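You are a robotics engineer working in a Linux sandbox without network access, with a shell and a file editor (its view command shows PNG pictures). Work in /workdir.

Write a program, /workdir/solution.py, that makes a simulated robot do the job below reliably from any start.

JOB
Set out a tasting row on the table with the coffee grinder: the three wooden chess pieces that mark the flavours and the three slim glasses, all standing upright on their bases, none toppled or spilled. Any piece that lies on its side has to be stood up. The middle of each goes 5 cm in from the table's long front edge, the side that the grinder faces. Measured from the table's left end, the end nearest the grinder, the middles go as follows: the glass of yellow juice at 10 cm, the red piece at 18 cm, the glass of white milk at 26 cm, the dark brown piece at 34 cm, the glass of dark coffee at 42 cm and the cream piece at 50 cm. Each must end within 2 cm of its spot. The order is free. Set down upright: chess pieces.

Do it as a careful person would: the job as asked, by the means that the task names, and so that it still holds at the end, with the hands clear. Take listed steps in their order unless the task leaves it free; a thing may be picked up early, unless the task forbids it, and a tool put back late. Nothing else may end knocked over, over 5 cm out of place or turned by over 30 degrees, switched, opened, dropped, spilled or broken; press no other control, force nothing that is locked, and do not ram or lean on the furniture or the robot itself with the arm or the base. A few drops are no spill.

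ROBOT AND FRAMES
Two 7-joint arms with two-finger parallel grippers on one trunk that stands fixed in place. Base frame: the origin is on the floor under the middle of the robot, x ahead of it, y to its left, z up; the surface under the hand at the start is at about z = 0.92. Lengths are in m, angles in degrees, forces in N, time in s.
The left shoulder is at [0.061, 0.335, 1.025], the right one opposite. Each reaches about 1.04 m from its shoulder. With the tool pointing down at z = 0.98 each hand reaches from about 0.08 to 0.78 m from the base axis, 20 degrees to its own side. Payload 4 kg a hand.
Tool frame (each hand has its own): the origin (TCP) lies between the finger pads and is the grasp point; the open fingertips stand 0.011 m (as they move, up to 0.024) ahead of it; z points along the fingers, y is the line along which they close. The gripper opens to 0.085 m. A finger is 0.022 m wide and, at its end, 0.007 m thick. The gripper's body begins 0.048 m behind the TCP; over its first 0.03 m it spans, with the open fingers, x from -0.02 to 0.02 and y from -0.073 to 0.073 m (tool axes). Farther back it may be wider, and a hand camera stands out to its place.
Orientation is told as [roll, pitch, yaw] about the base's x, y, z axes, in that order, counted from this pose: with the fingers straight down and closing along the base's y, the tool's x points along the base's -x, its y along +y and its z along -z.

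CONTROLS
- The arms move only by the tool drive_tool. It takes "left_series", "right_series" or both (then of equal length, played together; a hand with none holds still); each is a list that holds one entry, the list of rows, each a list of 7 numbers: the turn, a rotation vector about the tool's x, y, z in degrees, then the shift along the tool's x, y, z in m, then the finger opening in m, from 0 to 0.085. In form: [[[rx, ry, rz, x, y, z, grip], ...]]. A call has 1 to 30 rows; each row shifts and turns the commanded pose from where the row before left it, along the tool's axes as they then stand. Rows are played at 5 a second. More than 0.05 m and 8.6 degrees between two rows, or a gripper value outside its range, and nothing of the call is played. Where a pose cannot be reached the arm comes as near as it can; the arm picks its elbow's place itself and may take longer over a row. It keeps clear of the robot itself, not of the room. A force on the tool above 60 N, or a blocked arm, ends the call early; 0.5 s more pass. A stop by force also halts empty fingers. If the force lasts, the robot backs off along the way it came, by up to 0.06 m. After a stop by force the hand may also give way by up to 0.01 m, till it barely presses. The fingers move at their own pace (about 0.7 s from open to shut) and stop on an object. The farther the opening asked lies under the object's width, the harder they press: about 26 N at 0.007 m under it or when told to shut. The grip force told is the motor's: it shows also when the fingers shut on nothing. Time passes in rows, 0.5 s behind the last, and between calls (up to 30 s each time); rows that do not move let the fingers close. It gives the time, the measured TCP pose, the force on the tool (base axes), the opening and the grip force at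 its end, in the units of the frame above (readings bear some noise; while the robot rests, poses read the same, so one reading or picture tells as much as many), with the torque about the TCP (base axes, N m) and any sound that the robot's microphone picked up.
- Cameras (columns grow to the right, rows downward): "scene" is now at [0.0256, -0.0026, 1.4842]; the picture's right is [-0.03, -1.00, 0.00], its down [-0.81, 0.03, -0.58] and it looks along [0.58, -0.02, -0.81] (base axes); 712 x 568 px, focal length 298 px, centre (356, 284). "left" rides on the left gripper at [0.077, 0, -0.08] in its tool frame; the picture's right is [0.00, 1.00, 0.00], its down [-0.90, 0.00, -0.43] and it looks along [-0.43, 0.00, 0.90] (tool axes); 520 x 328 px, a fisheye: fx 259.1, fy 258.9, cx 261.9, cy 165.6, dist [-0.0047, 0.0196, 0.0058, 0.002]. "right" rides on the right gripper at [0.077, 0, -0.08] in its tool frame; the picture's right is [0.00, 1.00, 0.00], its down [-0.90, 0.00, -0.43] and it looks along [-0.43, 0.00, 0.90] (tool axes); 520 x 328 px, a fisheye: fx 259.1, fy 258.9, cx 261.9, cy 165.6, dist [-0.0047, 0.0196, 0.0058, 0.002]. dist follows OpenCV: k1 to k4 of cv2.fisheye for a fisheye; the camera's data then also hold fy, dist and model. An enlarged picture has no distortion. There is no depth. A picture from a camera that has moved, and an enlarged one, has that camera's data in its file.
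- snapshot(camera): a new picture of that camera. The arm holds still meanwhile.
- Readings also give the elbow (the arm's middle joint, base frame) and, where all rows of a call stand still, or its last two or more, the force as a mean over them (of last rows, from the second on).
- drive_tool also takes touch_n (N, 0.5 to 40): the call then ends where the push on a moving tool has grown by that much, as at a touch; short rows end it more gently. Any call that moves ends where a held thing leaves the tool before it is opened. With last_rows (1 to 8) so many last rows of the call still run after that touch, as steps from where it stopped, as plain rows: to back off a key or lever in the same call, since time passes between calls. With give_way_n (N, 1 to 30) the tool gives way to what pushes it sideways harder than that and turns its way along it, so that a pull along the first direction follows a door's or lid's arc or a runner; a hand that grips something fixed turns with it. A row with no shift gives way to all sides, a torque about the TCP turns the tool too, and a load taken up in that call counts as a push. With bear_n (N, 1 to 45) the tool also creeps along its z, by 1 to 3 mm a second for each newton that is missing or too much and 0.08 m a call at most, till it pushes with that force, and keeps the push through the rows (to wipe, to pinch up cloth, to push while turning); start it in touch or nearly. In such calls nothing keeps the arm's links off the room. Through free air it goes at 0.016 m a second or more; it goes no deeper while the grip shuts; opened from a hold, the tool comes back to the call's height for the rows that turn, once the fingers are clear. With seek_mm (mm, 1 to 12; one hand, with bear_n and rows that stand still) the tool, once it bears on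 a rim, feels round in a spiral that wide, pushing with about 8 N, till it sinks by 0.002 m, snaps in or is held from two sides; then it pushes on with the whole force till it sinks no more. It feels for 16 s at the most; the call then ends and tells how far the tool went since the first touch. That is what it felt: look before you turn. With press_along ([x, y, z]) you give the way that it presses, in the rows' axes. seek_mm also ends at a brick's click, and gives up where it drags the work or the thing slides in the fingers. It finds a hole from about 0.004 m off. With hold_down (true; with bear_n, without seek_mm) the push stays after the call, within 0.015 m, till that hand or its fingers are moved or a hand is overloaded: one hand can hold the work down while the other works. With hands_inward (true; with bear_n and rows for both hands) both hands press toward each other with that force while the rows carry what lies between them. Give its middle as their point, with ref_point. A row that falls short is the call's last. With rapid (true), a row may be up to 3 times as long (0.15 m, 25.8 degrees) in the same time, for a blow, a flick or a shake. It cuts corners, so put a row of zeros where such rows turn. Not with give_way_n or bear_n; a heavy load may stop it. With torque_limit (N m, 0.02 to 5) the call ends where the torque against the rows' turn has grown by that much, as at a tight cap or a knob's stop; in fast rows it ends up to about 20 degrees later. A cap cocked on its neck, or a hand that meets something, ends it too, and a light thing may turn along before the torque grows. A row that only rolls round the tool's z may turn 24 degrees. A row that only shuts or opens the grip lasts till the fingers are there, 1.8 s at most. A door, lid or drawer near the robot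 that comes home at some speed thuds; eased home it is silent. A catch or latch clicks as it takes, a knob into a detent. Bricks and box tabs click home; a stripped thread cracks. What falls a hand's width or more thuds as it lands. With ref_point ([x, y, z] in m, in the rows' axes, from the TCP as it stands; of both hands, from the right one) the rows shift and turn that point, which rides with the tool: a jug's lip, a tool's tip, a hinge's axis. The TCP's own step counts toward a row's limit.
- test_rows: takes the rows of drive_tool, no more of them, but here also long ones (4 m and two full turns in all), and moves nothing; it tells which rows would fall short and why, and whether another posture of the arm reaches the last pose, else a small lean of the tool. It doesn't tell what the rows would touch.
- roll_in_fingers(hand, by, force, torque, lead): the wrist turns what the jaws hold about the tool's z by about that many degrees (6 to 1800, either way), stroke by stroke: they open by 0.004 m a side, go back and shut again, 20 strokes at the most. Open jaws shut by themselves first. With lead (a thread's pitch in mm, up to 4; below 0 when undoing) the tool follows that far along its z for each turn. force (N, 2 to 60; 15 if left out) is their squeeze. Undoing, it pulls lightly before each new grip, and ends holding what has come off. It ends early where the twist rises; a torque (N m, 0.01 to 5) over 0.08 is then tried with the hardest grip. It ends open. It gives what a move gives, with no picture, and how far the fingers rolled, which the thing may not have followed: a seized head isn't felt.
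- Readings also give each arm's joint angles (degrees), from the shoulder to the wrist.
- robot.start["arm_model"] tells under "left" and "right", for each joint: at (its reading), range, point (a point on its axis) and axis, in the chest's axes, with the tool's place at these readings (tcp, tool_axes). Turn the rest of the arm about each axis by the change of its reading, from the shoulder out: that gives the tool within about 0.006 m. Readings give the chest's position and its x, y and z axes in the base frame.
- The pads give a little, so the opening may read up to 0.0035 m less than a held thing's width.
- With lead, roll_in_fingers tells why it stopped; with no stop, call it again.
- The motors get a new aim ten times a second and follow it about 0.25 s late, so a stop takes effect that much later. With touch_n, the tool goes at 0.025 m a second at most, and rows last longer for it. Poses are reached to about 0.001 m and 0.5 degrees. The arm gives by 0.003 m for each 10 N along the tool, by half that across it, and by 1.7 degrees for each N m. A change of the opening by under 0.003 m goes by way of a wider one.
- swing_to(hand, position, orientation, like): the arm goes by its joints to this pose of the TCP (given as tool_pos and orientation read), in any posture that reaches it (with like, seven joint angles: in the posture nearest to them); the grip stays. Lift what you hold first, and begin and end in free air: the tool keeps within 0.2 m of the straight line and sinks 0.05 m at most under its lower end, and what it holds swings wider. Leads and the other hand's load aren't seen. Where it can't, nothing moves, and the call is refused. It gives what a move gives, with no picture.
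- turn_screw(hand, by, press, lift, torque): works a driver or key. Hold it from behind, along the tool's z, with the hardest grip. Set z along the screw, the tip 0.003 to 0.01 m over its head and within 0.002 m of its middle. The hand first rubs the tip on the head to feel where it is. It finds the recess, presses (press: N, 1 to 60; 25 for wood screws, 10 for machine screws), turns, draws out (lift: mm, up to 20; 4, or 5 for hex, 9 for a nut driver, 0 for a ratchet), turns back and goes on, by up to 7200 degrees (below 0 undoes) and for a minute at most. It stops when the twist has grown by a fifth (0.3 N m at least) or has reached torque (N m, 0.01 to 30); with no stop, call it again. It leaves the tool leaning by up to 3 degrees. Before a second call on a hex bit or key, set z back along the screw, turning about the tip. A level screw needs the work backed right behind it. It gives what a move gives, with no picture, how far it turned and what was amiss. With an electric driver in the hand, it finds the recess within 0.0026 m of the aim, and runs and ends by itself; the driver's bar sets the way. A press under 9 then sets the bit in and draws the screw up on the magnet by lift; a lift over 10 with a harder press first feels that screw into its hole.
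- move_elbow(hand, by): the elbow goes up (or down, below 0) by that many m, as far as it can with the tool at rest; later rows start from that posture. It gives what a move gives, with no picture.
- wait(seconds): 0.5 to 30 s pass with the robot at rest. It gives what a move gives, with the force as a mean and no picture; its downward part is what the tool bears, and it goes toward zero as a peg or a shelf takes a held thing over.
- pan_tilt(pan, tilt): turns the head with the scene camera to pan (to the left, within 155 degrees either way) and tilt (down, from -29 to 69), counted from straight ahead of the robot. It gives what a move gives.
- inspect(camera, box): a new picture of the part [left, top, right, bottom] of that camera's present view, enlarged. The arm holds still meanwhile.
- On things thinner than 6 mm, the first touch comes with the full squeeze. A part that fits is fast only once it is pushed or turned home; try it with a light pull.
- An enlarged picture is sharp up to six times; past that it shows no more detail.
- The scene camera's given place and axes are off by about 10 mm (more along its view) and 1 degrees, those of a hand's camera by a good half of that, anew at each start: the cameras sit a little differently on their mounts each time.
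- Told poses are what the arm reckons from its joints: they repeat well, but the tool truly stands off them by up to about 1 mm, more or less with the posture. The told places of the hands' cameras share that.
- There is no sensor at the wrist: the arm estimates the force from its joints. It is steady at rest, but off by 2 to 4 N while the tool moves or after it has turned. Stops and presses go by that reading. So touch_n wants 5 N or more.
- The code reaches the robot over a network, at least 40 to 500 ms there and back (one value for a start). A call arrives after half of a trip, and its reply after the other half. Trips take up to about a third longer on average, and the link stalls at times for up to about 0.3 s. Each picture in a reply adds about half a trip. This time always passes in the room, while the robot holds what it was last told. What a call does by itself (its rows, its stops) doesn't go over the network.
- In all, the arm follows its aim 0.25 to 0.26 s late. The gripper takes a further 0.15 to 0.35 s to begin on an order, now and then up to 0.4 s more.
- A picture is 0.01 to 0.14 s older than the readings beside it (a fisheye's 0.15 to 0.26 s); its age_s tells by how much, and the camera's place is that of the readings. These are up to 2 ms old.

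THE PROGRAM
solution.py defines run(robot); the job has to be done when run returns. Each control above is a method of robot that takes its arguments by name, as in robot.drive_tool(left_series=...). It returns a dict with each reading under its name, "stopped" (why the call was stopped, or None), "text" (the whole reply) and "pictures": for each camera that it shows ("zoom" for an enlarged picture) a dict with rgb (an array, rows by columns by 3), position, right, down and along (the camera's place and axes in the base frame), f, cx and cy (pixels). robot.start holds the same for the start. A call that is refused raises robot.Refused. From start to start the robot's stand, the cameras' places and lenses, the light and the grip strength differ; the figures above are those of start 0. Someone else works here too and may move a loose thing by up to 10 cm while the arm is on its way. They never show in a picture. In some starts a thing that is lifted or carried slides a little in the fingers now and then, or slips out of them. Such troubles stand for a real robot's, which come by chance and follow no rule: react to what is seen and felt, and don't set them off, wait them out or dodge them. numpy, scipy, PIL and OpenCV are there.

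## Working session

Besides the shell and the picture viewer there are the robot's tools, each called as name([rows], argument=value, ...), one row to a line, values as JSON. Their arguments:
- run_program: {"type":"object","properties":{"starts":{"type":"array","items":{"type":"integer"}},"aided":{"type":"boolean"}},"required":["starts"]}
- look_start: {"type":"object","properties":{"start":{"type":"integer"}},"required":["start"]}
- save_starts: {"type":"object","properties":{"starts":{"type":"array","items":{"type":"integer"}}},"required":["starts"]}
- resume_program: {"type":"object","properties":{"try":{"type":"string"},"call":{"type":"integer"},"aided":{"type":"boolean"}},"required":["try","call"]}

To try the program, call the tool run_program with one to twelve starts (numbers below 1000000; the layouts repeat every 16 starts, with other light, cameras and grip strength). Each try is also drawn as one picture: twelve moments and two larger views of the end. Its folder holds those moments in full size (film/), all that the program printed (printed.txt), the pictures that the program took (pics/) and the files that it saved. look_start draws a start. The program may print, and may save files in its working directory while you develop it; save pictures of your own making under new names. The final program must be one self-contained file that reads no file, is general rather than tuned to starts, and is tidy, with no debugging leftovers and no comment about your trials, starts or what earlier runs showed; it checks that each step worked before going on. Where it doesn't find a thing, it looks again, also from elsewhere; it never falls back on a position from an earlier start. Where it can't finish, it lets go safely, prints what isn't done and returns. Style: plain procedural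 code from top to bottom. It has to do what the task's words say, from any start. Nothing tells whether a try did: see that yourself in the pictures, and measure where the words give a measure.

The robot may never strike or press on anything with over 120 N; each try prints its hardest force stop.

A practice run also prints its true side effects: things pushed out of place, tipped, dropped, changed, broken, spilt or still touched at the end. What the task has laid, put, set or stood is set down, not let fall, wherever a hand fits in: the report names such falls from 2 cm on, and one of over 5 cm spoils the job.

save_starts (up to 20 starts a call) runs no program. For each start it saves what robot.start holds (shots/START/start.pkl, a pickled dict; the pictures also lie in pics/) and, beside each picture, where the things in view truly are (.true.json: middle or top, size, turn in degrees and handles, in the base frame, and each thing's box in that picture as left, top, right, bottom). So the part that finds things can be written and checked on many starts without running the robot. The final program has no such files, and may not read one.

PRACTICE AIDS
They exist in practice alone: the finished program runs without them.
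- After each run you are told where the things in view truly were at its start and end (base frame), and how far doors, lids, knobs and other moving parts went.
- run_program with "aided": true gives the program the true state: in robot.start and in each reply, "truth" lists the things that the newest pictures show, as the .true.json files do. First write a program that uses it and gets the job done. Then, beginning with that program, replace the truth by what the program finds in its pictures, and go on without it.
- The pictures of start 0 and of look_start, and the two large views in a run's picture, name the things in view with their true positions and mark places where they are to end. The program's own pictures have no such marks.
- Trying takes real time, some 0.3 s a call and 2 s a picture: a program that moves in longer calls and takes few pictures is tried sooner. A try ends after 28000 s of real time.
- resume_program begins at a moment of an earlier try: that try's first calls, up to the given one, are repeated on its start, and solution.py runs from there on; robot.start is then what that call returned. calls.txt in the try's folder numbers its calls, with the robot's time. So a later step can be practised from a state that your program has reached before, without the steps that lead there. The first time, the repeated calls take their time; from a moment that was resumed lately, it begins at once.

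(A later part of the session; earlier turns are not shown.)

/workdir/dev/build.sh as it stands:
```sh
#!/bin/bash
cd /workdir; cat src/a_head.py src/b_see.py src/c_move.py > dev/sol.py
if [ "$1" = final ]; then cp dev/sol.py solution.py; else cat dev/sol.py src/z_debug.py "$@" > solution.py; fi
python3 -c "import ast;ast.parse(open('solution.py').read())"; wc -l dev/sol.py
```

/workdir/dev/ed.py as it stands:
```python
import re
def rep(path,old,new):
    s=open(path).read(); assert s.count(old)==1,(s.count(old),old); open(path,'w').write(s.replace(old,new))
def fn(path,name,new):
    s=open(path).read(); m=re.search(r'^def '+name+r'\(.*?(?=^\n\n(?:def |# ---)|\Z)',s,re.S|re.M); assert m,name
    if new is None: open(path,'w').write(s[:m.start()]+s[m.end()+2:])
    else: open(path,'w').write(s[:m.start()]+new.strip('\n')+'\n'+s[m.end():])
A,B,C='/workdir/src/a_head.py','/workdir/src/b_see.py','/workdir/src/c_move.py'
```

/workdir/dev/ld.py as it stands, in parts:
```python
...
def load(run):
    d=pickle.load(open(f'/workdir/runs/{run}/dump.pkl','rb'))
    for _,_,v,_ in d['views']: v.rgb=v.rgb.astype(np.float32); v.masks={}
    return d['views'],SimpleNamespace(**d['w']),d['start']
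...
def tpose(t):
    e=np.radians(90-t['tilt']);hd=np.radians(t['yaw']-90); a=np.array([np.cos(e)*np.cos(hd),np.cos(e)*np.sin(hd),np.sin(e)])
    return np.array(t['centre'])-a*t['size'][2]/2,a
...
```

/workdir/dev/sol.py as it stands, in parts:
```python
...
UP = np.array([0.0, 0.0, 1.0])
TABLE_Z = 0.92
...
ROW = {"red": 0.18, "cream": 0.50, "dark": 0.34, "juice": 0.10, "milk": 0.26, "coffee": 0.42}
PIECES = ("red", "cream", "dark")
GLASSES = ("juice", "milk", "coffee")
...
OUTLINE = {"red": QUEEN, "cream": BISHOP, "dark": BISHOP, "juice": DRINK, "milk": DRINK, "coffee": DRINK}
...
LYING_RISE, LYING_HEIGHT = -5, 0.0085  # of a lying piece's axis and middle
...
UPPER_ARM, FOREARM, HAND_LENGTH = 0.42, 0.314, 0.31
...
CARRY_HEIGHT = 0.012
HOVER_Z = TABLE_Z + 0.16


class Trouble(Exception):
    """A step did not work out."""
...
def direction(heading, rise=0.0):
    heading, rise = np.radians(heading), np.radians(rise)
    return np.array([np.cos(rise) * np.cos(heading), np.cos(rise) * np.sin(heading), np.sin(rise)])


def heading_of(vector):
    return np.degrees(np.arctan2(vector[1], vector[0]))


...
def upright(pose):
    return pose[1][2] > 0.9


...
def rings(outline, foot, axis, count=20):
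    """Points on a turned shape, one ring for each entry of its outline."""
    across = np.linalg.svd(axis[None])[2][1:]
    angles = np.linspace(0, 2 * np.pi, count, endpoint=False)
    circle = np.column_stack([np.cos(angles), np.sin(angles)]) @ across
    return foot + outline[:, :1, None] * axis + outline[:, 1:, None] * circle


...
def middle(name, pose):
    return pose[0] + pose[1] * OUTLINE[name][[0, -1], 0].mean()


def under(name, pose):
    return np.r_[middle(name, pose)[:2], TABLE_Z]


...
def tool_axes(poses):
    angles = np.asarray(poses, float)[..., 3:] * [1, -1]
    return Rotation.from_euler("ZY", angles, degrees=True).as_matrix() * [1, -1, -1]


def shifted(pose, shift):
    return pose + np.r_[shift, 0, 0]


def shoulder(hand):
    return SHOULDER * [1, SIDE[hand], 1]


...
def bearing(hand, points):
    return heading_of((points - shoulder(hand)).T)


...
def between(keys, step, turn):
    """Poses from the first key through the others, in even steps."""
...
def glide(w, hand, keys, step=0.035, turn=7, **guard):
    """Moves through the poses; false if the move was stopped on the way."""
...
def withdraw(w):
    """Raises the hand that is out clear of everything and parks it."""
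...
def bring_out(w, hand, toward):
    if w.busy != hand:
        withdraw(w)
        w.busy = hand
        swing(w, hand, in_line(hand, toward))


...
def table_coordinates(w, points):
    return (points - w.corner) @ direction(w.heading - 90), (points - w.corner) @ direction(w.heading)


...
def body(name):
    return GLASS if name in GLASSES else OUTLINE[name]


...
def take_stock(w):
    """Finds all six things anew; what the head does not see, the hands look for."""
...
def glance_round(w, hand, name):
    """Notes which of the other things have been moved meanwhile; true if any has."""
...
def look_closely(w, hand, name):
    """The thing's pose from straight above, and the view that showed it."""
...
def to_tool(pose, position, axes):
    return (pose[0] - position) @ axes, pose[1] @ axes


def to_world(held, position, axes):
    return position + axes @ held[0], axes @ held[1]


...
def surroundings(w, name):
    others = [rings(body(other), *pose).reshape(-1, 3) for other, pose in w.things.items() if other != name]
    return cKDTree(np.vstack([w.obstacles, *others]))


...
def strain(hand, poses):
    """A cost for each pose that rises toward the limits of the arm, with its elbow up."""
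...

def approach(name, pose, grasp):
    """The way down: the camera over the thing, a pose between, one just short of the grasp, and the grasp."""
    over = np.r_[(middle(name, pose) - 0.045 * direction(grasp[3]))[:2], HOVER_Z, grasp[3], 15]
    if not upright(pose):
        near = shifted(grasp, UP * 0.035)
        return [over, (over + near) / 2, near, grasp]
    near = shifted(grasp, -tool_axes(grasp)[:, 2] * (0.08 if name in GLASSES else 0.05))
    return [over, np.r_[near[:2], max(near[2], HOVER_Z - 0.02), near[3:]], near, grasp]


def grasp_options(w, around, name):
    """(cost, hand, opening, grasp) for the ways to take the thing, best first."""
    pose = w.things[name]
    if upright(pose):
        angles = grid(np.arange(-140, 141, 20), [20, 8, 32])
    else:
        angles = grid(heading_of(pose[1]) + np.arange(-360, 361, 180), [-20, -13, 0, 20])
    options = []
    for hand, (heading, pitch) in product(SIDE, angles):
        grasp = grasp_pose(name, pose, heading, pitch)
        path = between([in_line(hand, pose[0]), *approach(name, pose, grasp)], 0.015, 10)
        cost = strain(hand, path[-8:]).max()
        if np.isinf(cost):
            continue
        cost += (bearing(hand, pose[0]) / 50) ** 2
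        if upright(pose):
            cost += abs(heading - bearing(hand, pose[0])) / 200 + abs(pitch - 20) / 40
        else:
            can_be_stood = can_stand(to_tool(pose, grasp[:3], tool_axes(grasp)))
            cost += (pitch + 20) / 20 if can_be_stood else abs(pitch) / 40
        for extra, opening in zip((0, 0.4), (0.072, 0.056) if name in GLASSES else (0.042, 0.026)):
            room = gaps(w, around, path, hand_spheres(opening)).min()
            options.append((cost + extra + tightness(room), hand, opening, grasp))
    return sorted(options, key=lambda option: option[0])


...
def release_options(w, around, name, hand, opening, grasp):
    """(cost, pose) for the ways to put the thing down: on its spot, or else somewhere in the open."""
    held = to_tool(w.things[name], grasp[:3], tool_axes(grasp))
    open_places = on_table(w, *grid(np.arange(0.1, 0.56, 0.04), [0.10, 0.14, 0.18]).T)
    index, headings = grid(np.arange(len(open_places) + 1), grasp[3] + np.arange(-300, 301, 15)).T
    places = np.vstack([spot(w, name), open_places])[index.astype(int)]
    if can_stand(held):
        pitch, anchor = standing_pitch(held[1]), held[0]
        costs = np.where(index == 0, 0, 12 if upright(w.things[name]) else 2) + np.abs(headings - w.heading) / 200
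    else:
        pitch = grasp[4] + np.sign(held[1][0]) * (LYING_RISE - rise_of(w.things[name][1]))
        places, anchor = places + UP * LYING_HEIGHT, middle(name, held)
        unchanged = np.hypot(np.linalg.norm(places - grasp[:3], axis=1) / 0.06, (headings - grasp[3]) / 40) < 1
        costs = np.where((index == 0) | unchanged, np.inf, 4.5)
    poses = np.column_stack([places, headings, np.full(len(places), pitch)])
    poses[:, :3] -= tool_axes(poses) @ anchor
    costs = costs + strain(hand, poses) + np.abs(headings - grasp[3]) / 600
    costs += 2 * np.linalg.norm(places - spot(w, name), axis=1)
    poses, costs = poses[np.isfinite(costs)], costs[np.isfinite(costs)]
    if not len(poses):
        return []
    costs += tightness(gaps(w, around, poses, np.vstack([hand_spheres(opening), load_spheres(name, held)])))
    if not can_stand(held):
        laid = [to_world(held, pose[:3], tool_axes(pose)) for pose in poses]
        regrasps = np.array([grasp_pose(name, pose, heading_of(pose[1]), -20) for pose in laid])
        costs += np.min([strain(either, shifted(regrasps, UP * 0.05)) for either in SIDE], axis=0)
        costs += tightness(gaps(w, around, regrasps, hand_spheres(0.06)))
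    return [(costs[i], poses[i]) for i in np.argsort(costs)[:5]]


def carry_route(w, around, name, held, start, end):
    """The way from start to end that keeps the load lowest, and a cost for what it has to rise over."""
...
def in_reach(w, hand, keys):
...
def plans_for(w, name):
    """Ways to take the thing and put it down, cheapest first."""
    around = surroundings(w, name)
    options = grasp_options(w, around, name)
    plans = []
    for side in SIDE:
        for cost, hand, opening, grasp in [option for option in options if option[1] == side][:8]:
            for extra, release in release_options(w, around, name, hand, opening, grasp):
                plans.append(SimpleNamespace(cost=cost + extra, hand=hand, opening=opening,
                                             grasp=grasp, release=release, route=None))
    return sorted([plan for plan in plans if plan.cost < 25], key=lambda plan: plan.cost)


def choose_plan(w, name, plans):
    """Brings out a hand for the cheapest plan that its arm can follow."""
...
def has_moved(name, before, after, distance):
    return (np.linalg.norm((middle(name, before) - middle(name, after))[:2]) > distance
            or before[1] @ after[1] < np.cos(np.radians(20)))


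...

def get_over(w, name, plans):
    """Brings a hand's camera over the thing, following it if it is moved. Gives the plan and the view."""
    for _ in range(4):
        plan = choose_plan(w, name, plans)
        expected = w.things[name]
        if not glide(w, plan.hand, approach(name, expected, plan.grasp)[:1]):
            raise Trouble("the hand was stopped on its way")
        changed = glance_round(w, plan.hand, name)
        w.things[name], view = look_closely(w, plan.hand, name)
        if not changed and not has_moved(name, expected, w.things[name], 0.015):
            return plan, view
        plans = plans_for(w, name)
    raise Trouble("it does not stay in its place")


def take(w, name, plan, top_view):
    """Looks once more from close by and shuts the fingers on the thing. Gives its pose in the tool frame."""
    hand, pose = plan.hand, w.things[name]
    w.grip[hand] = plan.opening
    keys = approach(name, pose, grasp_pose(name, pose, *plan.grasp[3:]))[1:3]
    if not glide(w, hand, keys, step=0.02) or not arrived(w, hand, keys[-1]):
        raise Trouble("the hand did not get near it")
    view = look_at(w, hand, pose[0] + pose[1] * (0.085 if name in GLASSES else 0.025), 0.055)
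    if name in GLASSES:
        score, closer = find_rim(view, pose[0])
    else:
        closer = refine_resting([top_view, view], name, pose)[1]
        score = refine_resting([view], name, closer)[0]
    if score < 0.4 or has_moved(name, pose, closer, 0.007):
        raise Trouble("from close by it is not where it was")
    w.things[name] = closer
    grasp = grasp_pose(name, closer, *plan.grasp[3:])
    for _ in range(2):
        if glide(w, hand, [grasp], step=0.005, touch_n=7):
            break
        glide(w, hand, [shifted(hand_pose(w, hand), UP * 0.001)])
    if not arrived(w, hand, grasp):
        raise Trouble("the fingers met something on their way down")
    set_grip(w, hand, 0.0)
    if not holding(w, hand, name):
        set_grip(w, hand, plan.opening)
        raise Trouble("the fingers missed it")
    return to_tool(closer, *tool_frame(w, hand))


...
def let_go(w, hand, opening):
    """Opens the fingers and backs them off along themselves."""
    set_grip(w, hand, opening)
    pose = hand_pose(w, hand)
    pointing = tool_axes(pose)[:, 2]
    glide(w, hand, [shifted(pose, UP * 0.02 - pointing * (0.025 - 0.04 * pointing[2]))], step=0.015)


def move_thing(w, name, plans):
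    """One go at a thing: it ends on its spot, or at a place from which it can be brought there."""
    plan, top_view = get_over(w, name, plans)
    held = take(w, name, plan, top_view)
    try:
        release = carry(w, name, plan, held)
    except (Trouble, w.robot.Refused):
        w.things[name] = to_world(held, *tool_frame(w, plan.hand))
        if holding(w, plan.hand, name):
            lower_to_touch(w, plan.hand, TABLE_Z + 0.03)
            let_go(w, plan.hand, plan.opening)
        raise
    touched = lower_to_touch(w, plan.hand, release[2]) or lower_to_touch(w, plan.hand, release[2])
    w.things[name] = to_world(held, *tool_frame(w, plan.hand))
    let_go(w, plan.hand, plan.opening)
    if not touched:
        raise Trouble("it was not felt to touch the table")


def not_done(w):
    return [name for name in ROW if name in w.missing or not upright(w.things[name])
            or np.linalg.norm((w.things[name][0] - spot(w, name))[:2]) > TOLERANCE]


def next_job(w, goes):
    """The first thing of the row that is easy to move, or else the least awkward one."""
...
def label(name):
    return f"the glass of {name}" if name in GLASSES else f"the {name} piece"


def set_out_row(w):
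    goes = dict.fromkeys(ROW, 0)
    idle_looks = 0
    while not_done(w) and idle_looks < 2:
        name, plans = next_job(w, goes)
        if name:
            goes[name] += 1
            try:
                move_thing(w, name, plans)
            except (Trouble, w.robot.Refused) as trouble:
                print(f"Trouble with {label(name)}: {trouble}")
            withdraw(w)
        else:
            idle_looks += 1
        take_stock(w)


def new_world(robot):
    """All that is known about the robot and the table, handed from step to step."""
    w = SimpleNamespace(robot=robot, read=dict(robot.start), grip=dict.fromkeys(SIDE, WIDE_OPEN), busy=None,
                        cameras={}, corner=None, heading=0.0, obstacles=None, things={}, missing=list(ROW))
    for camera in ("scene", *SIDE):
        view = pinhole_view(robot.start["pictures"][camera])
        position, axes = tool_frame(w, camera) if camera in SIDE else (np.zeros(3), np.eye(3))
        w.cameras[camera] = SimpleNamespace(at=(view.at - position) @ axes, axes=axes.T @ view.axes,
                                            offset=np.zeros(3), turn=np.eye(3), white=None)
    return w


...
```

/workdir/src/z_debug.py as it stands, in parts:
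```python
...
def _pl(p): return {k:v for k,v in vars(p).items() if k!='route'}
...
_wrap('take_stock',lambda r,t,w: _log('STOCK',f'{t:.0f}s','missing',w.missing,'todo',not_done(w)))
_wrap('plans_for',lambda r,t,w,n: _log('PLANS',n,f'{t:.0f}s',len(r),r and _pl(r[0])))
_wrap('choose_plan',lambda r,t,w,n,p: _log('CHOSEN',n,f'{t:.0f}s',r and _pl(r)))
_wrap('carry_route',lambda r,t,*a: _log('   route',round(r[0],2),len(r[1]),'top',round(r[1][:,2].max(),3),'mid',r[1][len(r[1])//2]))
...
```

```bash
cd /workdir/dev && cat > mc.py <<'E'
from ld import *
import time
sol.bring_out=lambda w,h,t: setattr(w,'busy',h)
sol.in_reach=lambda w,h,k: strain(h,between(k,0.02,8)).max()<0.8
def sim(w):
    goes=dict.fromkeys(ROW,0); out=[]
    while not_done(w):
        name,plans=next_job(w,goes)
        if not name: out.append('STUCK '+str(not_done(w))); break
        goes[name]+=1; w.busy=None
        try: p=choose_plan(w,name,plans)
        except Trouble: out.append(name+':noreach'); goes[name]+=2; continue
        held=to_tool(w.things[name],p.grasp[:3],tool_axes(p.grasp))
        w.things[name]=to_world(held,p.release[:3],tool_axes(p.release))
        out.append(f'{name}:{p.hand[0]}{p.cost:.1f}')
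    return out
if __name__=='__main__':
    run=sys.argv[1]; rng=np.random.default_rng(int(sys.argv[2]))
    views,w,start=load(run); T=views[0][3]
    base={n:(tpose(T[n]) if n in PIECES else (np.r_[T[n]['centre'][:2],0.92],UP)) for n in ROW}
    for k in range(int(sys.argv[3])):
        for n in sys.argv[4:] or ROW:
            w.things=dict(base); w.missing=[]
            while True:
                d=direction(rng.uniform(0,360))*rng.uniform(0.04,0.1)
                ax=direction(heading_of(base[n][1])+rng.uniform(-30,30),-5) if n in PIECES else UP
                c=under(n,base[n])+d
                pose=(c+UP*LYING_HEIGHT-ax*OUTLINE[n][-1,0]/2,ax) if n in PIECES else (c,UP)
                P=rings(body(n),*pose).reshape(-1,3); L,D=table_coordinates(w,P)
                gap=surroundings(w,n).query(P)[0].min()
                if gap>0.012 and L.min()>0.02 and D.min()>0.02 and L.max()<0.95: break
            w.things[n]=pose; t=time.time()
            print(n,np.round(table_coordinates(w,c),3),f'hd {heading_of(ax):.0f} gap {gap:.3f}',' '.join(sim(w)),f'{time.time()-t:.0f}s',flush=True)
E
export OMP_NUM_THREADS=1 OPENBLAS_NUM_THREADS=1
timeout 560 python3 mc.py 011_start32 1 6 > mc1.txt 2>&1 &
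timeout 560 python3 mc.py 012_start42 2 6 > mc2.txt 2>&1; wait; sort mc1.txt mc2.txt
```

```text
coffee [0.385 0.209] hd 0 gap 0.023 red:l5.2 red:l4.7 red:l0.4 cream:r0.7 dark:r6.4 dark:r0.7 juice:l0.0 milk:l0.6 coffee:l0.4 14s
coffee [0.408 0.219] hd 0 gap 0.036 red:l5.1 red:l0.5 cream:r0.8 dark:r6.4 dark:l0.6 juice:l0.1 milk:l0.5 coffee:l0.3 21s
coffee [0.426 0.207] hd 0 gap 0.058 red:l5.1 red:l0.5 cream:r5.2 cream:r0.6 dark:r6.4 dark:l0.4 juice:l0.1 milk:l0.4 coffee:l0.4 13s
coffee [0.444 0.205] hd 0 gap 0.068 red:l5.1 red:l0.5 cream:r5.4 cream:r0.6 dark:r6.4 dark:l0.4 juice:l0.1 milk:l0.4 coffee:l0.4 16s
coffee [0.484 0.19 ] hd 0 gap 0.027 red:l5.1 red:l0.5 cream:r5.5 cream:l0.6 dark:r6.3 dark:l0.5 juice:l0.1 milk:l0.4 coffee:r0.5 17s
coffee [0.487 0.268] hd 0 gap 0.050 red:l5.2 red:l4.7 red:l0.4 cream:r0.6 dark:r6.4 dark:l1.0 juice:l0.0 milk:l0.4 coffee:r0.4 14s
coffee [0.491 0.263] hd 0 gap 0.057 red:l5.1 red:l0.5 cream:r0.5 dark:r6.3 dark:l0.5 juice:l0.1 milk:l0.4 coffee:r0.4 12s
coffee [0.493 0.239] hd 0 gap 0.059 red:l5.2 red:l4.7 red:l0.4 cream:r4.8 cream:r0.5 dark:r6.4 dark:l1.0 juice:l0.0 milk:l0.4 coffee:r0.3 20s
coffee [0.497 0.232] hd 0 gap 0.051 red:l5.2 red:l4.7 red:l0.4 cream:r5.3 cream:r0.5 dark:r6.4 dark:l1.0 juice:l0.0 milk:l0.4 coffee:r0.3 18s
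coffee [0.517 0.226] hd 0 gap 0.039 red:l5.2 red:l4.7 red:l0.4 cream:r5.7 cream:r0.5 dark:r6.4 dark:l1.0 juice:l0.0 milk:l0.4 coffee:r0.3 14s
coffee [0.518 0.243] hd 0 gap 0.055 red:l5.1 red:l0.5 cream:r5.4 cream:r0.6 dark:r6.3 dark:l0.5 juice:l0.1 milk:l0.4 coffee:r0.4 17s
cream [0.456 0.176] hd 83 gap 0.059 red:l5.1 red:l0.5 cream:l5.5 cream:r0.7 dark:r6.4 dark:l0.5 juice:l0.1 milk:l0.6 coffee:l0.5 12s
cream [0.476 0.197] hd 67 gap 0.040 red:l5.2 red:l4.7 red:l0.4 cream:r5.4 cream:r0.8 dark:r6.4 dark:l1.0 juice:l0.0 milk:l0.7 coffee:l0.7 22s
cream [0.477 0.191] hd 77 gap 0.049 red:l5.2 red:l4.7 red:l0.4 cream:r5.1 cream:r0.6 dark:r6.4 dark:l1.0 juice:l0.0 milk:l0.7 coffee:l0.7 15s
cream [0.492 0.117] hd 60 gap 0.083 red:l5.2 red:l4.7 red:l0.4 cream:r1.0 dark:r6.4 dark:l1.0 juice:l0.0 milk:l0.7 coffee:l0.7 12s
cream [0.504 0.229] hd 104 gap 0.044 red:l5.2 red:l4.7 red:l0.4 cream:noreach cream:noreach dark:r6.4 dark:r0.7 juice:l0.0 milk:l0.7 coffee:l0.7 cream:noreach cream:noreach STUCK ['cream'] 18s
cream [0.531 0.249] hd 92 gap 0.052 red:l5.1 red:l0.5 cream:r5.4 cream:r0.6 dark:r6.4 dark:l0.5 juice:l0.1 milk:l0.6 coffee:l0.5 14s
cream [0.535 0.072] hd 85 gap 0.063 red:l5.1 red:l0.5 cream:r0.6 dark:r6.4 dark:l0.5 juice:l0.1 milk:l0.6 coffee:l0.5 16s
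cream [0.547 0.125] hd 90 gap 0.030 red:l5.1 red:l0.5 cream:r0.5 dark:r6.4 dark:l0.5 juice:l0.1 milk:l0.6 coffee:l0.5 13s
cream [0.558 0.099] hd 64 gap 0.040 red:l5.1 red:l0.5 cream:r0.5 dark:r6.4 dark:l0.5 juice:l0.1 milk:l0.6 coffee:l0.5 15s
cream [0.56  0.116] hd 120 gap 0.025 red:l5.1 red:l0.5 cream:r0.5 dark:r6.4 dark:l0.5 juice:l0.1 milk:l0.6 coffee:l0.5 19s
cream [0.593 0.225] hd 110 gap 0.015 red:l5.2 red:l4.7 red:l0.4 cream:noreach cream:noreach dark:r6.4 dark:r0.7 juice:l0.0 milk:l0.7 coffee:l0.7 cream:noreach cream:noreach STUCK ['cream'] 38s
dark [0.812 0.094] hd -93 gap 0.017 red:l5.2 red:l4.7 red:l0.4 cream:r0.6 dark:r6.1 dark:l0.6 juice:l0.0 milk:l0.7 coffee:l0.7 20s
dark [0.824 0.101] hd -81 gap 0.028 red:l5.2 red:l4.7 red:l0.4 cream:r0.6 dark:r5.9 dark:l0.5 juice:l0.0 milk:l0.7 coffee:l0.7 28s
dark [0.825 0.214] hd -91 gap 0.016 red:l5.2 red:l4.7 red:l0.4 cream:r0.6 dark:r6.4 dark:l1.5 juice:l0.0 milk:l0.7 coffee:l0.7 12s
dark [0.826 0.08 ] hd -111 gap 0.030 red:l5.2 red:l4.7 red:l0.4 cream:r0.6 dark:r2.6 juice:l0.0 milk:l0.7 coffee:l0.7 9s
dark [0.826 0.109] hd -111 gap 0.029 red:l5.1 red:l0.5 cream:r0.5 dark:r5.8 juice:l0.1 milk:l0.6 coffee:l0.5 22s
dark [0.832 0.122] hd -94 gap 0.024 red:l5.1 red:l0.5 cream:r0.5 dark:r6.0 dark:l0.6 juice:l0.1 milk:l0.6 coffee:l0.5 14s
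dark [0.844 0.085] hd -98 gap 0.049 red:l5.2 red:l4.7 red:l0.4 cream:r0.6 dark:r6.4 dark:l1.3 juice:l0.0 milk:l0.7 coffee:l0.7 14s
dark [0.852 0.083] hd -109 gap 0.045 red:l5.1 red:l0.5 cream:r0.5 dark:r6.4 dark:l0.5 juice:l0.1 milk:l0.6 coffee:l0.5 14s
dark [0.856 0.224] hd -73 gap 0.037 red:l5.1 red:l0.5 cream:r0.5 dark:r5.9 dark:l0.5 juice:l0.1 milk:l0.6 coffee:l0.5 8s
dark [0.858 0.244] hd -76 gap 0.025 red:l5.1 red:l0.5 cream:r0.5 juice:l0.1 milk:l0.6 coffee:l0.5 dark:r14.4 dark:l3.8 dark:l0.5 12s
dark [0.868 0.132] hd -78 gap 0.028 red:l5.1 red:l0.5 cream:r0.5 dark:r6.3 dark:l0.5 juice:l0.1 milk:l0.6 coffee:l0.5 16s
juice [0.044 0.247] hd 0 gap 0.071 red:l5.2 red:l4.7 red:l0.4 cream:r0.6 dark:r6.4 dark:l1.0 juice:l0.0 milk:l0.7 coffee:l0.7 14s
juice [0.045 0.272] hd 0 gap 0.061 red:l5.1 red:l0.5 cream:r0.5 dark:r6.4 dark:l0.5 juice:l0.1 milk:l0.6 coffee:l0.5 19s
juice [0.061 0.14 ] hd 0 gap 0.119 red:l5.1 red:l0.4 cream:r0.5 dark:r6.4 dark:l0.5 juice:l0.1 milk:l0.6 coffee:l0.5 16s
juice [0.081 0.093] hd 0 gap 0.134 red:l5.2 red:l4.7 red:l0.6 cream:r0.6 dark:r6.4 dark:l1.0 juice:l0.0 milk:l0.7 coffee:l0.7 22s
juice [0.087 0.137] hd 0 gap 0.099 red:l5.2 red:l4.7 red:l0.5 cream:r0.6 dark:r6.4 dark:l1.0 juice:l0.0 milk:l0.7 coffee:l0.7 20s
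juice [0.088 0.132] hd 0 gap 0.103 red:l5.2 red:l0.5 cream:r0.5 dark:r6.4 dark:l0.5 juice:l0.1 milk:l0.6 coffee:l0.5 15s
juice [0.125 0.102] hd 0 gap 0.103 red:l5.2 red:l2.3 cream:r0.5 dark:r6.4 dark:l0.5 juice:l0.0 milk:l0.6 coffee:l0.5 15s
juice [0.13  0.201] hd 0 gap 0.031 red:l24.2 red:l0.5 cream:r0.5 dark:r6.4 dark:l0.5 juice:l0.0 milk:l0.6 coffee:l0.5 16s
juice [0.137 0.19 ] hd 0 gap 0.030 red:l15.4 red:l0.4 cream:r0.5 dark:r6.4 dark:l0.5 juice:l0.0 milk:l0.6 coffee:l0.5 16s
juice [0.152 0.123] hd 0 gap 0.073 red:l5.2 red:l5.3 red:l0.6 cream:r0.6 dark:r6.4 dark:l1.0 juice:l0.0 milk:l0.7 coffee:l0.7 21s
juice [0.161 0.143] hd 0 gap 0.052 red:l6.5 red:l4.9 red:l4.9 red:l4.9 red:l4.9 red:l4.9 red:l4.9 red:l4.9 cream:r0.6 dark:r6.4 dark:l1.0 juice:l0.1 milk:l0.7 coffee:l0.7 red:l4.9 red:l4.8 STUCK ['red'] 48s
milk [0.265 0.216] hd 0 gap 0.044 red:l5.3 red:l0.5 cream:r0.5 dark:r6.4 dark:l0.5 juice:l0.1 milk:l0.1 coffee:l0.5 19s
milk [0.281 0.173] hd 0 gap 0.085 red:l5.1 red:l0.5 cream:r0.5 dark:r6.4 dark:l0.6 juice:l0.1 milk:l0.2 coffee:l0.5 16s
milk [0.314 0.283] hd 0 gap 0.017 red:l5.2 red:l4.7 red:l0.4 cream:r0.6 dark:r6.4 dark:l1.0 juice:l0.0 milk:l5.0 coffee:l0.7 17s
milk [0.33  0.194] hd 0 gap 0.081 red:l5.1 red:l0.5 cream:r0.5 dark:r6.4 dark:l0.8 juice:l0.1 milk:l0.2 coffee:l0.5 14s
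milk [0.331 0.151] hd 0 gap 0.108 red:l5.1 red:l0.5 cream:r0.5 dark:r6.4 dark:l0.8 juice:l0.1 milk:l0.2 coffee:l0.5 14s
milk [0.34  0.205] hd 0 gap 0.066 red:l5.1 red:l0.5 cream:r0.5 dark:r6.4 dark:l0.6 juice:l0.1 milk:l0.2 coffee:l0.5 13s
milk [0.345 0.156] hd 0 gap 0.094 red:l5.2 red:l4.7 red:l0.4 cream:r0.6 dark:r6.6 dark:r0.6 juice:l0.0 milk:l0.3 coffee:l0.7 13s
milk [0.363 0.283] hd 0 gap 0.018 red:l5.1 red:l0.5 cream:r0.5 dark:r6.4 dark:l0.5 juice:l0.1 milk:l3.7 coffee:l0.5 16s
milk [0.369 0.215] hd 0 gap 0.036 red:l5.2 red:l4.7 red:l0.4 cream:r0.6 dark:r6.4 dark:l1.0 juice:l0.0 milk:l0.3 coffee:l0.7 13s
milk [0.38  0.183] hd 0 gap 0.051 red:l5.2 red:l4.7 red:l0.4 cream:r1.0 dark:r6.5 dark:l0.3 juice:l0.0 milk:l0.4 coffee:l0.7 13s
milk [0.386 0.197] hd 0 gap 0.036 red:l5.2 red:l4.7 red:l0.4 cream:r0.9 dark:r6.5 dark:l1.3 juice:l0.0 milk:l0.4 coffee:l0.7 20s
red [0.129 0.232] hd 179 gap 0.020 cream:r0.6 dark:r6.4 dark:l1.0 juice:l0.0 red:l5.2 red:l4.7 red:l0.6 milk:l0.7 coffee:l0.7 16s
red [0.136 0.226] hd 168 gap 0.025 red:l15.4 red:l0.4 cream:r0.5 dark:r6.4 dark:l0.5 juice:l0.1 milk:l0.6 coffee:l0.5 20s
red [0.148 0.218] hd 153 gap 0.032 red:l17.3 red:l4.7 red:l0.4 cream:r0.6 dark:r6.4 dark:l1.0 juice:l0.0 milk:l0.7 coffee:l0.7 14s
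red [0.158 0.193] hd 140 gap 0.045 red:l5.8 red:l4.7 red:l0.3 cream:r0.6 dark:r6.4 dark:l1.0 juice:l0.0 milk:l0.7 coffee:l0.7 21s
red [0.195 0.14 ] hd 139 gap 0.096 red:l0.4 cream:r0.5 dark:r6.4 dark:l0.5 juice:l0.1 milk:l0.6 coffee:l0.5 13s
red [0.234 0.194] hd 174 gap 0.057 red:l5.2 red:l0.4 cream:r0.5 dark:r6.4 dark:l0.5 juice:l0.1 milk:l0.6 coffee:l0.5 21s
red [0.237 0.197] hd 153 gap 0.054 red:l5.1 red:l0.4 cream:r0.5 dark:r6.4 dark:l0.5 juice:l0.1 milk:l0.6 coffee:l0.5 13s
red [0.238 0.196] hd 161 gap 0.054 red:l5.2 red:l4.7 red:l0.4 cream:r0.6 dark:r6.4 dark:l1.0 juice:l0.0 milk:l0.7 coffee:l0.7 14s
red [0.239 0.231] hd 154 gap 0.019 red:l5.1 red:l0.4 cream:r0.5 dark:r6.4 dark:l0.5 juice:l0.1 milk:l0.6 coffee:l0.5 12s
red [0.247 0.159] hd 133 gap 0.084 red:l5.1 red:l0.4 cream:r0.6 dark:r6.4 dark:l1.0 juice:l0.0 milk:l0.7 coffee:l0.7 13s
red [0.25  0.164] hd 132 gap 0.079 red:l5.2 red:l0.4 cream:r0.5 dark:r6.4 dark:l0.5 juice:l0.1 milk:l0.6 coffee:l0.5 14s
```

```bash
cd /workdir/dev && cat > e20.py <<'E'
from ed import *
fn(C,'approach','''
def approach(hand, name, pose, grasp):
    """The way down: the camera over the thing, a pose between, one just short of the grasp, and the grasp."""
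    over = np.r_[(middle(name, pose) - 0.045 * direction(grasp[3]))[:2], HOVER_Z, grasp[3], 15]
    wrist = over[:3] - HAND_LENGTH * tool_axes(over)[:, 2] - shoulder(hand)
    over = shifted(over, -direction(heading_of(wrist)) * np.clip(np.linalg.norm(wrist[:2]) - 0.57, 0, 0.08))
    if not upright(pose):
        near = shifted(grasp, UP * 0.035)
        return [over, (over + near) / 2, near, grasp]
    near = shifted(grasp, -tool_axes(grasp)[:, 2] * (0.08 if name in GLASSES else 0.05))
    return [over, np.r_[near[:2], max(near[2], HOVER_Z - 0.02), near[3:]], near, grasp]
''')
rep(C,"*approach(name, pose, grasp)]","*approach(hand, name, pose, grasp)]")
rep(C,"approach(name, expected, plan.grasp)[:1]","approach(plan.hand, name, expected, plan.grasp)[:1]")
rep(C,"keys = approach(name, pose, grasp_pose","keys = approach(hand, name, pose, grasp_pose")
fn(C,'choose_plan','''
def cheapest(w, name, plans):
    """The best plan; routes are worked out only for the plans that could be it."""
    around = surroundings(w, name)
    while True:
        plan = min(plans, key=lambda plan: plan.cost + (w.busy not in (None, plan.hand)))
        if plan.route is not None:
            return plan
        held = to_tool(w.things[name], plan.grasp[:3], tool_axes(plan.grasp))
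        extra, plan.route = carry_route(w, around, name, held, plan.grasp, plan.release)
        plan.cost += extra


def choose_plan(w, name, plans):
    """Brings out a hand for the cheapest plan that its arm can follow."""
    while plans:
        plan = cheapest(w, name, plans)
        if plan.cost > TOO_COSTLY:
            break
        bring_out(w, plan.hand, w.things[name][0])
        way_down = approach(plan.hand, name, w.things[name], plan.grasp)
        if in_reach(w, plan.hand, [*way_down, *plan.route[::3], plan.release]):
            return plan
        plans = [other for other in plans if other is not plan]
    raise Trouble("no hand can take it from there")
''')
rep(C,'''    return sorted([plan for plan in plans if plan.cost < 25], key=lambda plan: plan.cost)''','''    return [plan for plan in plans if plan.cost < TOO_COSTLY]''')
rep(C,'"""Ways to take the thing and put it down, cheapest first."""','"""Ways to take the thing and put it down."""')
rep(A,"HOVER_Z = TABLE_Z + 0.16\n","HOVER_Z = TABLE_Z + 0.16\nEASY, TOO_COSTLY = 9, 30  # costs of a plan\nMOST_GOES = 10  # at any one thing\n")
fn(C,'next_job','''
def next_job(w):
    """The first thing of the row that is easy to move, or else the least awkward one."""
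    jobs = []
    for name in not_done(w):
        plans = plans_for(w, name) if name not in w.missing and w.goes[name] < MOST_GOES else []
        if plans:
            jobs.append((cheapest(w, name, plans).cost + 2 * max(w.goes[name] - 4, 0), name, plans))
            if jobs[-1][0] < EASY:
                break
    return min(jobs, key=lambda job: job[0])[1:] if jobs else (None, [])
''')
fn(C,'set_out_row','''
def set_out_row(w):
    idle_looks = 0
    while not_done(w) and idle_looks < 2:
        name, plans = next_job(w)
        if name:
            try:
                move_thing(w, name, plans)
            except (Trouble, w.robot.Refused) as trouble:
                print(f"Trouble with {label(name)}: {trouble}")
            w.goes[name] += 1
            withdraw(w)
        else:
            idle_looks += 1
        take_stock(w)
''')
rep(C,'''obstacles=None, things={}, missing=list(ROW))''','''obstacles=None, things={}, missing=list(ROW),
                        goes=dict.fromkeys(ROW, 0), put_down=dict.fromkeys(ROW, 0))''')
rep(C,"np.inf, 4.5)","np.inf, 4.5 + 3 * w.put_down[name])")
rep(C,'''    let_go(w, plan.hand, plan.opening)
    if not touched:''','''    let_go(w, plan.hand, plan.opening)
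    w.put_down[name] += 1
    if not touched:''')
E
python3 e20.py && ./build.sh && python3 - <<'E'
s=open('mc.py').read()
s=s.replace("max()<0.8","max()<1.6").replace("goes=dict.fromkeys(ROW,0); out=[]","w.goes=goes=dict.fromkeys(ROW,0); w.put_down=dict(goes); out=[]").replace("next_job(w,goes)","next_job(w)")
s=s.replace("        out.append(f'{name}:{p.hand[0]}","        w.put_down[name]+=1; w.busy=None\n        out.append(f'{name}:{p.hand[0]}")
open('mc.py','w').write(s)
s=open('../src/z_debug.py').read()
s=s.replace("r and _pl(r[0]))","r and _pl(min(r,key=lambda p:p.cost)))")
open('../src/z_debug.py','w').write(s)
E
export OMP_NUM_THREADS=1 OPENBLAS_NUM_THREADS=1
timeout 570 python3 mc.py 011_start32 3 9 red juice cream dark > mc1.txt 2>&1 &
timeout 570 python3 mc.py 012_start42 4 9 red juice cream dark > mc2.txt 2>&1; wait; sort mc1.txt; echo; sort mc2.txt
```

```text
1223 dev/sol.py
cream [0.471 0.186] hd 78 gap 0.051 red:l0.6 cream:l5.1 cream:r0.7 dark:r6.4 dark:l0.5 juice:l0.1 milk:l0.6 coffee:l0.5 18s
cream [0.496 0.13 ] hd 89 gap 0.071 red:l0.6 cream:r0.7 dark:r6.4 dark:l0.5 juice:l0.1 milk:l0.6 coffee:l0.5 12s
cream [0.5   0.104] hd 72 gap 0.082 red:l0.6 cream:r0.8 dark:r6.4 dark:l0.5 juice:l0.1 milk:l0.6 coffee:l0.5 11s
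cream [0.519 0.21 ] hd 73 gap 0.043 red:l0.6 cream:r5.4 cream:r0.7 dark:r6.4 dark:l0.5 juice:l0.1 milk:l0.6 coffee:l0.5 17s
cream [0.523 0.106] hd 102 gap 0.058 red:l0.6 cream:r0.6 dark:r6.4 dark:l0.5 juice:l0.1 milk:l0.6 coffee:l0.5 12s
cream [0.543 0.209] hd 85 gap 0.019 red:l0.6 cream:r4.9 cream:r0.7 dark:r6.4 dark:l0.5 juice:l0.1 milk:l0.6 coffee:l0.5 15s
cream [0.551 0.116] hd 87 gap 0.034 red:l0.6 cream:r0.5 dark:r6.4 dark:l0.5 juice:l0.1 milk:l0.6 coffee:l0.5 13s
cream [0.553 0.1  ] hd 95 gap 0.045 red:l0.6 cream:r0.6 dark:r6.4 dark:l0.5 juice:l0.1 milk:l0.6 coffee:l0.5 13s
cream [0.569 0.086] hd 63 gap 0.029 red:l0.6 cream:r0.5 dark:r6.4 dark:l0.5 juice:l0.1 milk:l0.6 coffee:l0.5 15s
dark [0.814 0.121] hd -76 gap 0.018 red:l0.6 cream:r0.5 dark:r6.8 dark:l0.6 juice:l0.1 milk:l0.6 coffee:l0.5 8s
dark [0.83  0.083] hd -116 gap 0.033 red:l0.6 cream:r0.5 dark:r2.5 juice:l0.1 milk:l0.6 coffee:l0.5 8s
dark [0.845 0.228] hd -72 gap 0.033 red:l0.6 cream:r0.5 dark:r5.4 dark:l0.4 juice:l0.1 milk:l0.6 coffee:l0.5 8s
dark [0.863 0.119] hd -88 gap 0.032 red:l0.6 cream:r0.5 dark:r6.4 dark:l0.5 juice:l0.1 milk:l0.6 coffee:l0.5 10s
dark [0.867 0.077] hd -115 gap 0.034 red:l0.6 cream:r0.5 dark:r6.4 dark:l0.4 juice:l0.1 milk:l0.6 coffee:l0.5 9s
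dark [0.878 0.089] hd -61 gap 0.019 red:l0.6 cream:r0.5 dark:r6.4 dark:l0.5 juice:l0.1 milk:l0.6 coffee:l0.5 12s
dark [0.878 0.201] hd -67 gap 0.023 red:l0.6 cream:r0.5 dark:r6.8 dark:l0.5 juice:l0.1 milk:l0.6 coffee:l0.5 15s
dark [0.883 0.198] hd -100 gap 0.013 red:l0.6 cream:r0.5 dark:r8.4 dark:l0.4 juice:l0.1 milk:l0.6 coffee:l0.5 15s
dark [0.885 0.081] hd -106 gap 0.015 red:l0.6 cream:r0.5 dark:r7.8 dark:l0.5 juice:l0.1 milk:l0.6 coffee:l0.5 8s
juice [0.059 0.248] hd 0 gap 0.056 red:l0.6 cream:r0.5 dark:r6.4 dark:l0.5 juice:l0.1 milk:l0.6 coffee:l0.5 12s
juice [0.073 0.14 ] hd 0 gap 0.108 red:l0.6 cream:r0.5 dark:r6.4 dark:l0.5 juice:l0.1 milk:l0.6 coffee:l0.5 14s
juice [0.077 0.103] hd 0 gap 0.131 red:l0.6 cream:r0.5 dark:r6.4 dark:l0.5 juice:l0.1 milk:l0.6 coffee:l0.5 12s
juice [0.103 0.149] hd 0 gap 0.080 red:l2.2 cream:r0.5 dark:r6.4 dark:l0.5 juice:l0.0 milk:l0.6 coffee:l0.5 12s
juice [0.107 0.256] hd 0 gap 0.014 red:l1.9 cream:r0.5 dark:r6.4 dark:l0.5 juice:l0.2 milk:l0.6 coffee:l0.5 12s
juice [0.114 0.243] hd 0 gap 0.023 cream:r0.5 dark:r6.4 dark:l0.5 juice:l0.0 red:l0.6 milk:l0.6 coffee:l0.5 16s
juice [0.131 0.176] hd 0 gap 0.042 red:l3.5 cream:r0.5 dark:r6.4 dark:l0.5 juice:l0.0 milk:l0.6 coffee:l0.5 14s
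juice [0.134 0.171] hd 0 gap 0.042 red:l3.9 cream:r0.5 dark:r6.4 dark:l0.5 juice:l0.0 milk:l0.6 coffee:l0.5 11s
juice [0.161 0.138] hd 0 gap 0.057 red:l5.7 red:l1.2 cream:r0.5 dark:r6.4 dark:l0.5 juice:l0.0 milk:l0.6 coffee:l0.5 22s
red [0.13  0.214] hd 176 gap 0.025 red:l19.6 red:l0.5 cream:r0.5 dark:r6.4 dark:l0.5 juice:l0.1 milk:l0.6 coffee:l0.5 15s
red [0.141 0.206] hd 164 gap 0.032 red:l5.8 red:l0.5 cream:r0.5 dark:r6.4 dark:l0.5 juice:l0.1 milk:l0.6 coffee:l0.5 16s
red [0.145 0.182] hd 139 gap 0.033 red:l5.1 red:l0.4 cream:r0.5 dark:r6.4 dark:l0.5 juice:l0.1 milk:l0.6 coffee:l0.5 12s
red [0.184 0.146] hd -172 gap 0.074 red:l0.8 cream:r0.5 dark:r6.4 dark:l0.5 juice:l0.1 milk:l0.6 coffee:l0.5 15s
red [0.197 0.185] hd 174 gap 0.066 red:l5.2 red:l0.4 cream:r0.5 dark:r6.4 dark:l0.5 juice:l0.1 milk:l0.6 coffee:l0.5 12s
red [0.21  0.197] hd 156 gap 0.054 red:l0.5 cream:r0.5 dark:r6.4 dark:l0.5 juice:l0.1 milk:l0.6 coffee:l0.5 11s
red [0.214 0.194] hd 176 gap 0.058 red:l5.2 red:l0.5 cream:r0.5 dark:r6.4 dark:l0.5 juice:l0.1 milk:l0.6 coffee:l0.5 13s
red [0.241 0.182] hd -172 gap 0.069 red:l0.6 cream:r0.5 dark:r6.4 dark:l0.5 juice:l0.1 milk:l0.6 coffee:l0.5 14s
red [0.248 0.22 ] hd 135 gap 0.033 red:l0.5 cream:r0.5 dark:r6.4 dark:l0.5 juice:l0.1 milk:l0.6 coffee:l0.5 16s

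cream [0.466 0.209] hd 78 gap 0.028 red:l5.2 red:l0.4 cream:r5.4 cream:r0.6 dark:r6.4 dark:r0.8 juice:l0.0 milk:l0.7 coffee:l0.7 17s
cream [0.474 0.119] hd 96 gap 0.095 red:l5.2 red:l0.4 cream:r0.7 dark:r6.4 dark:r0.8 juice:l0.0 milk:l0.7 coffee:l0.7 12s
cream [0.515 0.114] hd 82 gap 0.061 red:l5.2 red:l0.4 cream:r0.5 dark:r6.4 dark:r0.8 juice:l0.0 milk:l0.7 coffee:l0.7 13s
cream [0.524 0.214] hd 64 gap 0.042 red:l5.2 red:l0.4 cream:r5.3 cream:r0.8 dark:r6.4 dark:r0.8 juice:l0.0 milk:l0.7 coffee:l0.7 15s
cream [0.537 0.113] hd 102 gap 0.043 red:l5.2 red:l0.4 cream:r0.4 dark:r6.4 dark:r0.8 juice:l0.0 milk:l0.7 coffee:l0.7 12s
cream [0.551 0.227] hd 118 gap 0.034 red:l5.2 red:l0.4 cream:r0.5 dark:r6.4 dark:r0.8 juice:l0.0 milk:l0.7 coffee:l0.7 17s
cream [0.561 0.224] hd 73 gap 0.015 red:l5.2 red:l0.4 cream:r5.2 cream:r0.6 dark:r6.4 dark:r0.8 juice:l0.0 milk:l0.7 coffee:l0.7 16s
cream [0.571 0.256] hd 84 gap 0.043 red:l5.2 red:l0.4 cream:r5.3 cream:r0.5 dark:r6.4 dark:r0.8 juice:l0.0 milk:l0.7 coffee:l0.7 18s
cream [0.586 0.236] hd 104 gap 0.025 red:l5.2 red:l0.4 cream:r1.4 dark:r6.4 dark:r0.8 juice:l0.0 milk:l0.7 coffee:l0.7 14s
dark [0.809 0.241] hd -86 gap 0.015 red:l5.2 red:l0.4 cream:r0.6 dark:r6.2 dark:r0.7 juice:l0.0 milk:l0.7 coffee:l0.7 8s
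dark [0.856 0.089] hd -62 gap 0.041 red:l5.2 red:l0.4 cream:r0.6 dark:r6.4 dark:r0.8 juice:l0.0 milk:l0.7 coffee:l0.7 12s
dark [0.857 0.09 ] hd -89 gap 0.038 red:l5.2 red:l0.4 cream:r0.6 dark:r6.4 dark:r0.8 juice:l0.0 milk:l0.7 coffee:l0.7 13s
dark [0.859 0.211] hd -66 gap 0.037 red:l5.2 red:l0.4 cream:r0.6 dark:r5.9 dark:r0.8 juice:l0.0 milk:l0.7 coffee:l0.7 14s
dark [0.86  0.245] hd -113 gap 0.015 red:l5.2 red:l0.4 cream:r0.6 juice:l0.0 milk:l0.7 coffee:l0.7 dark:r17.2 dark:l2.1 17s
dark [0.864 0.089] hd -69 gap 0.031 red:l5.2 red:l0.4 cream:r0.6 dark:r6.4 dark:r0.7 juice:l0.0 milk:l0.7 coffee:l0.7 11s
dark [0.866 0.08 ] hd -101 gap 0.034 red:l5.2 red:l0.4 cream:r0.6 dark:r6.4 dark:r0.8 juice:l0.0 milk:l0.7 coffee:l0.7 9s
dark [0.867 0.213] hd -81 gap 0.027 red:l5.2 red:l0.4 cream:r0.6 dark:r8.0 dark:r0.8 juice:l0.0 milk:l0.7 coffee:l0.7 18s
dark [0.875 0.139] hd -101 gap 0.015 red:l5.2 red:l0.4 cream:r0.6 dark:r6.6 dark:r0.8 juice:l0.0 milk:l0.7 coffee:l0.7 13s
juice [0.04  0.276] hd 0 gap 0.066 red:l5.2 red:l0.4 cream:r0.6 dark:r6.4 dark:r0.8 juice:l0.0 milk:l0.7 coffee:l0.7 15s
juice [0.042 0.11 ] hd 0 gap 0.151 red:l5.2 red:l0.4 cream:r0.6 dark:r6.4 dark:r0.8 juice:l0.0 milk:l0.7 coffee:l0.7 16s
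juice [0.049 0.126] hd 0 gap 0.136 red:l5.2 red:l0.4 cream:r0.6 dark:r6.4 dark:r0.8 juice:l0.0 milk:l0.7 coffee:l0.7 11s
juice [0.075 0.109] hd 0 gap 0.127 red:l5.2 red:l0.8 cream:r0.6 dark:r6.4 dark:r0.8 juice:l0.0 milk:l0.7 coffee:l0.7 13s
juice [0.076 0.119] hd 0 gap 0.119 red:l5.2 red:l0.8 cream:r0.6 dark:r6.4 dark:r0.8 juice:l0.0 milk:l0.7 coffee:l0.7 16s
juice [0.08  0.258] hd 0 gap 0.034 red:l5.2 red:l0.4 cream:r0.6 dark:r6.4 dark:r0.8 juice:l0.2 milk:l0.7 coffee:l0.7 19s
juice [0.107 0.103] hd 0 gap 0.111 red:l5.2 red:l0.7 cream:r0.6 dark:r6.4 dark:r0.8 juice:l0.0 milk:l0.7 coffee:l0.7 12s
juice [0.111 0.119] hd 0 gap 0.095 red:l5.2 red:l0.8 cream:r0.6 dark:r6.4 dark:r0.8 juice:l0.0 milk:l0.7 coffee:l0.7 14s
juice [0.117 0.248] hd 0 gap 0.016 red:l12.5 red:l0.4 cream:r0.6 dark:r6.4 dark:r0.8 juice:l0.1 milk:l0.7 coffee:l0.7 14s
red [0.123 0.164] hd 176 gap 0.018 red:l5.9 red:l0.5 cream:r0.6 dark:r6.4 dark:r0.8 juice:l0.0 milk:l0.7 coffee:l0.7 15s
red [0.144 0.193] hd -172 gap 0.039 red:l6.8 red:l0.6 cream:r0.6 dark:r6.4 dark:r0.8 juice:l0.0 milk:l0.7 coffee:l0.7 12s
red [0.188 0.142] hd 152 gap 0.094 red:l0.5 cream:r0.6 dark:r6.4 dark:r0.8 juice:l0.0 milk:l0.7 coffee:l0.7 12s
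red [0.213 0.145] hd 159 gap 0.105 red:l1.1 cream:r0.6 dark:r6.4 dark:r0.8 juice:l0.0 milk:l0.7 coffee:l0.7 15s
red [0.215 0.187] hd -174 gap 0.064 red:l5.2 red:l0.5 cream:r0.6 dark:r6.4 dark:r0.8 juice:l0.0 milk:l0.7 coffee:l0.7 12s
red [0.216 0.207] hd 171 gap 0.044 red:l5.2 red:l0.4 cream:r0.6 dark:r6.4 dark:r0.8 juice:l0.0 milk:l0.7 coffee:l0.7 17s
red [0.23  0.223] hd 169 gap 0.027 red:l5.2 red:l0.4 cream:r0.6 dark:r6.4 dark:r0.8 juice:l0.0 milk:l0.7 coffee:l0.7 12s
red [0.273 0.212] hd 143 gap 0.029 red:l5.2 red:l0.4 cream:r0.6 dark:r6.4 dark:r0.8 juice:l0.0 milk:l0.7 coffee:l0.7 12s
red [0.28  0.209] hd 170 gap 0.029 red:l5.3 red:l0.4 cream:r0.6 dark:r6.4 dark:r0.8 juice:l0.0 milk:l0.7 coffee:l0.7 17s
```

```bash
cd /workdir/dev && cat > e21.py <<'E'
from ed import *
fn(C,'cheapest',None)
fn(C,'choose_plan','''
def choose_plan(w, name, plans, limit):
    """Brings out a hand for the cheapest plan that its arm can follow, if that costs less than the limit."""
    around = surroundings(w, name)
    while any(plan.cost < limit for plan in plans):
        plan = min((plan for plan in plans if plan.cost < limit),
                   key=lambda plan: plan.cost + (plan.hand != w.busy))
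        if plan.route is None:
            held = to_tool(w.things[name], plan.grasp[:3], tool_axes(plan.grasp))
            extra, plan.route = carry_route(w, around, name, held, plan.grasp, plan.release)
            plan.cost += extra
            continue
        bring_out(w, plan.hand, w.things[name][0])
        way_down = approach(plan.hand, name, w.things[name], plan.grasp)
        if in_reach(w, plan.hand, [*way_down, *plan.route[::3], plan.release]):
            return plan
        plan.cost = np.inf
    return None
''')
rep(C,"    return [plan for plan in plans if plan.cost < TOO_COSTLY]","    return plans")
rep(A,"EASY, TOO_COSTLY = 9, 30  # costs of a plan\n","COST_LIMITS = (9, 16, 30)  # easy moves come first, as they may clear the way for awkward ones\n")
fn(C,'next_job','''
def next_job(w):
    """The first thing of the row that can be moved easily, or else with more trouble, and the plan for it."""
    names = [name for name in not_done(w) if name not in w.missing and w.goes[name] < MOST_GOES]
    plans = {}
    for limit, name in product(COST_LIMITS, names):
        if name not in plans:
            plans[name] = plans_for(w, name)
        plan = choose_plan(w, name, plans[name], limit)
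        if plan:
            return name, plan
    return None, None
''')
fn(C,'get_over','''
def get_over(w, name, plan):
    """Brings a hand's camera over the thing, following it if it is moved. Gives the plan and the view."""
    for _ in range(4):
        expected = w.things[name]
        if not glide(w, plan.hand, approach(plan.hand, name, expected, plan.grasp)[:1]):
            raise Trouble("the hand was stopped on its way")
        changed = glance_round(w, plan.hand, name)
        w.things[name], view = look_closely(w, plan.hand, name)
        if not changed and not has_moved(name, expected, w.things[name], 0.015):
            return plan, view
        plan = choose_plan(w, name, plans_for(w, name), max(plan.cost + 2, COST_LIMITS[0]))
        if not plan:
            raise Trouble("it is hard to take from where it is now")
    raise Trouble("it does not stay in its place")
''')
rep(C,"def move_thing(w, name, plans):","def move_thing(w, name, plan):")
rep(C,"get_over(w, name, plans)","get_over(w, name, plan)")
fn(C,'set_out_row','''
def set_out_row(w):
    idle_looks = 0
    while not_done(w) and idle_looks < 2:
        name, plan = next_job(w)
        if name:
            w.goes[name] += 1
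            try:
                move_thing(w, name, plan)
            except (Trouble, w.robot.Refused) as trouble:
                print(f"Trouble with {label(name)}: {trouble}")
                w.failed_grasps.append(plan.grasp)
        else:
            idle_looks += 1
        withdraw(w)
        take_stock(w)
''')
rep(C,"put_down=dict.fromkeys(ROW, 0))","put_down=dict.fromkeys(ROW, 0), failed_grasps=[])")
rep(C,'''        cost += (bearing(hand, pose[0]) / 50) ** 2
''','''        cost += (bearing(hand, pose[0]) / 50) ** 2
        cost += sum(np.all(np.abs(grasp - failed) < [0.01, 0.01, 0.01, 15, 5]) for failed in w.failed_grasps)
''')
E
python3 e21.py; cat > t_glassfirst.py <<'E'
ROW = {k: ROW[k] for k in ("juice","milk","coffee","red","cream","dark")}
E
sed -i "s/_wrap('choose_plan',lambda r,t,w,n,p: /_wrap('choose_plan',lambda r,t,w,n,p,l: /" ../src/z_debug.py; ./build.sh dev/t_glassfirst.py
```

```text
1220 dev/sol.py
```

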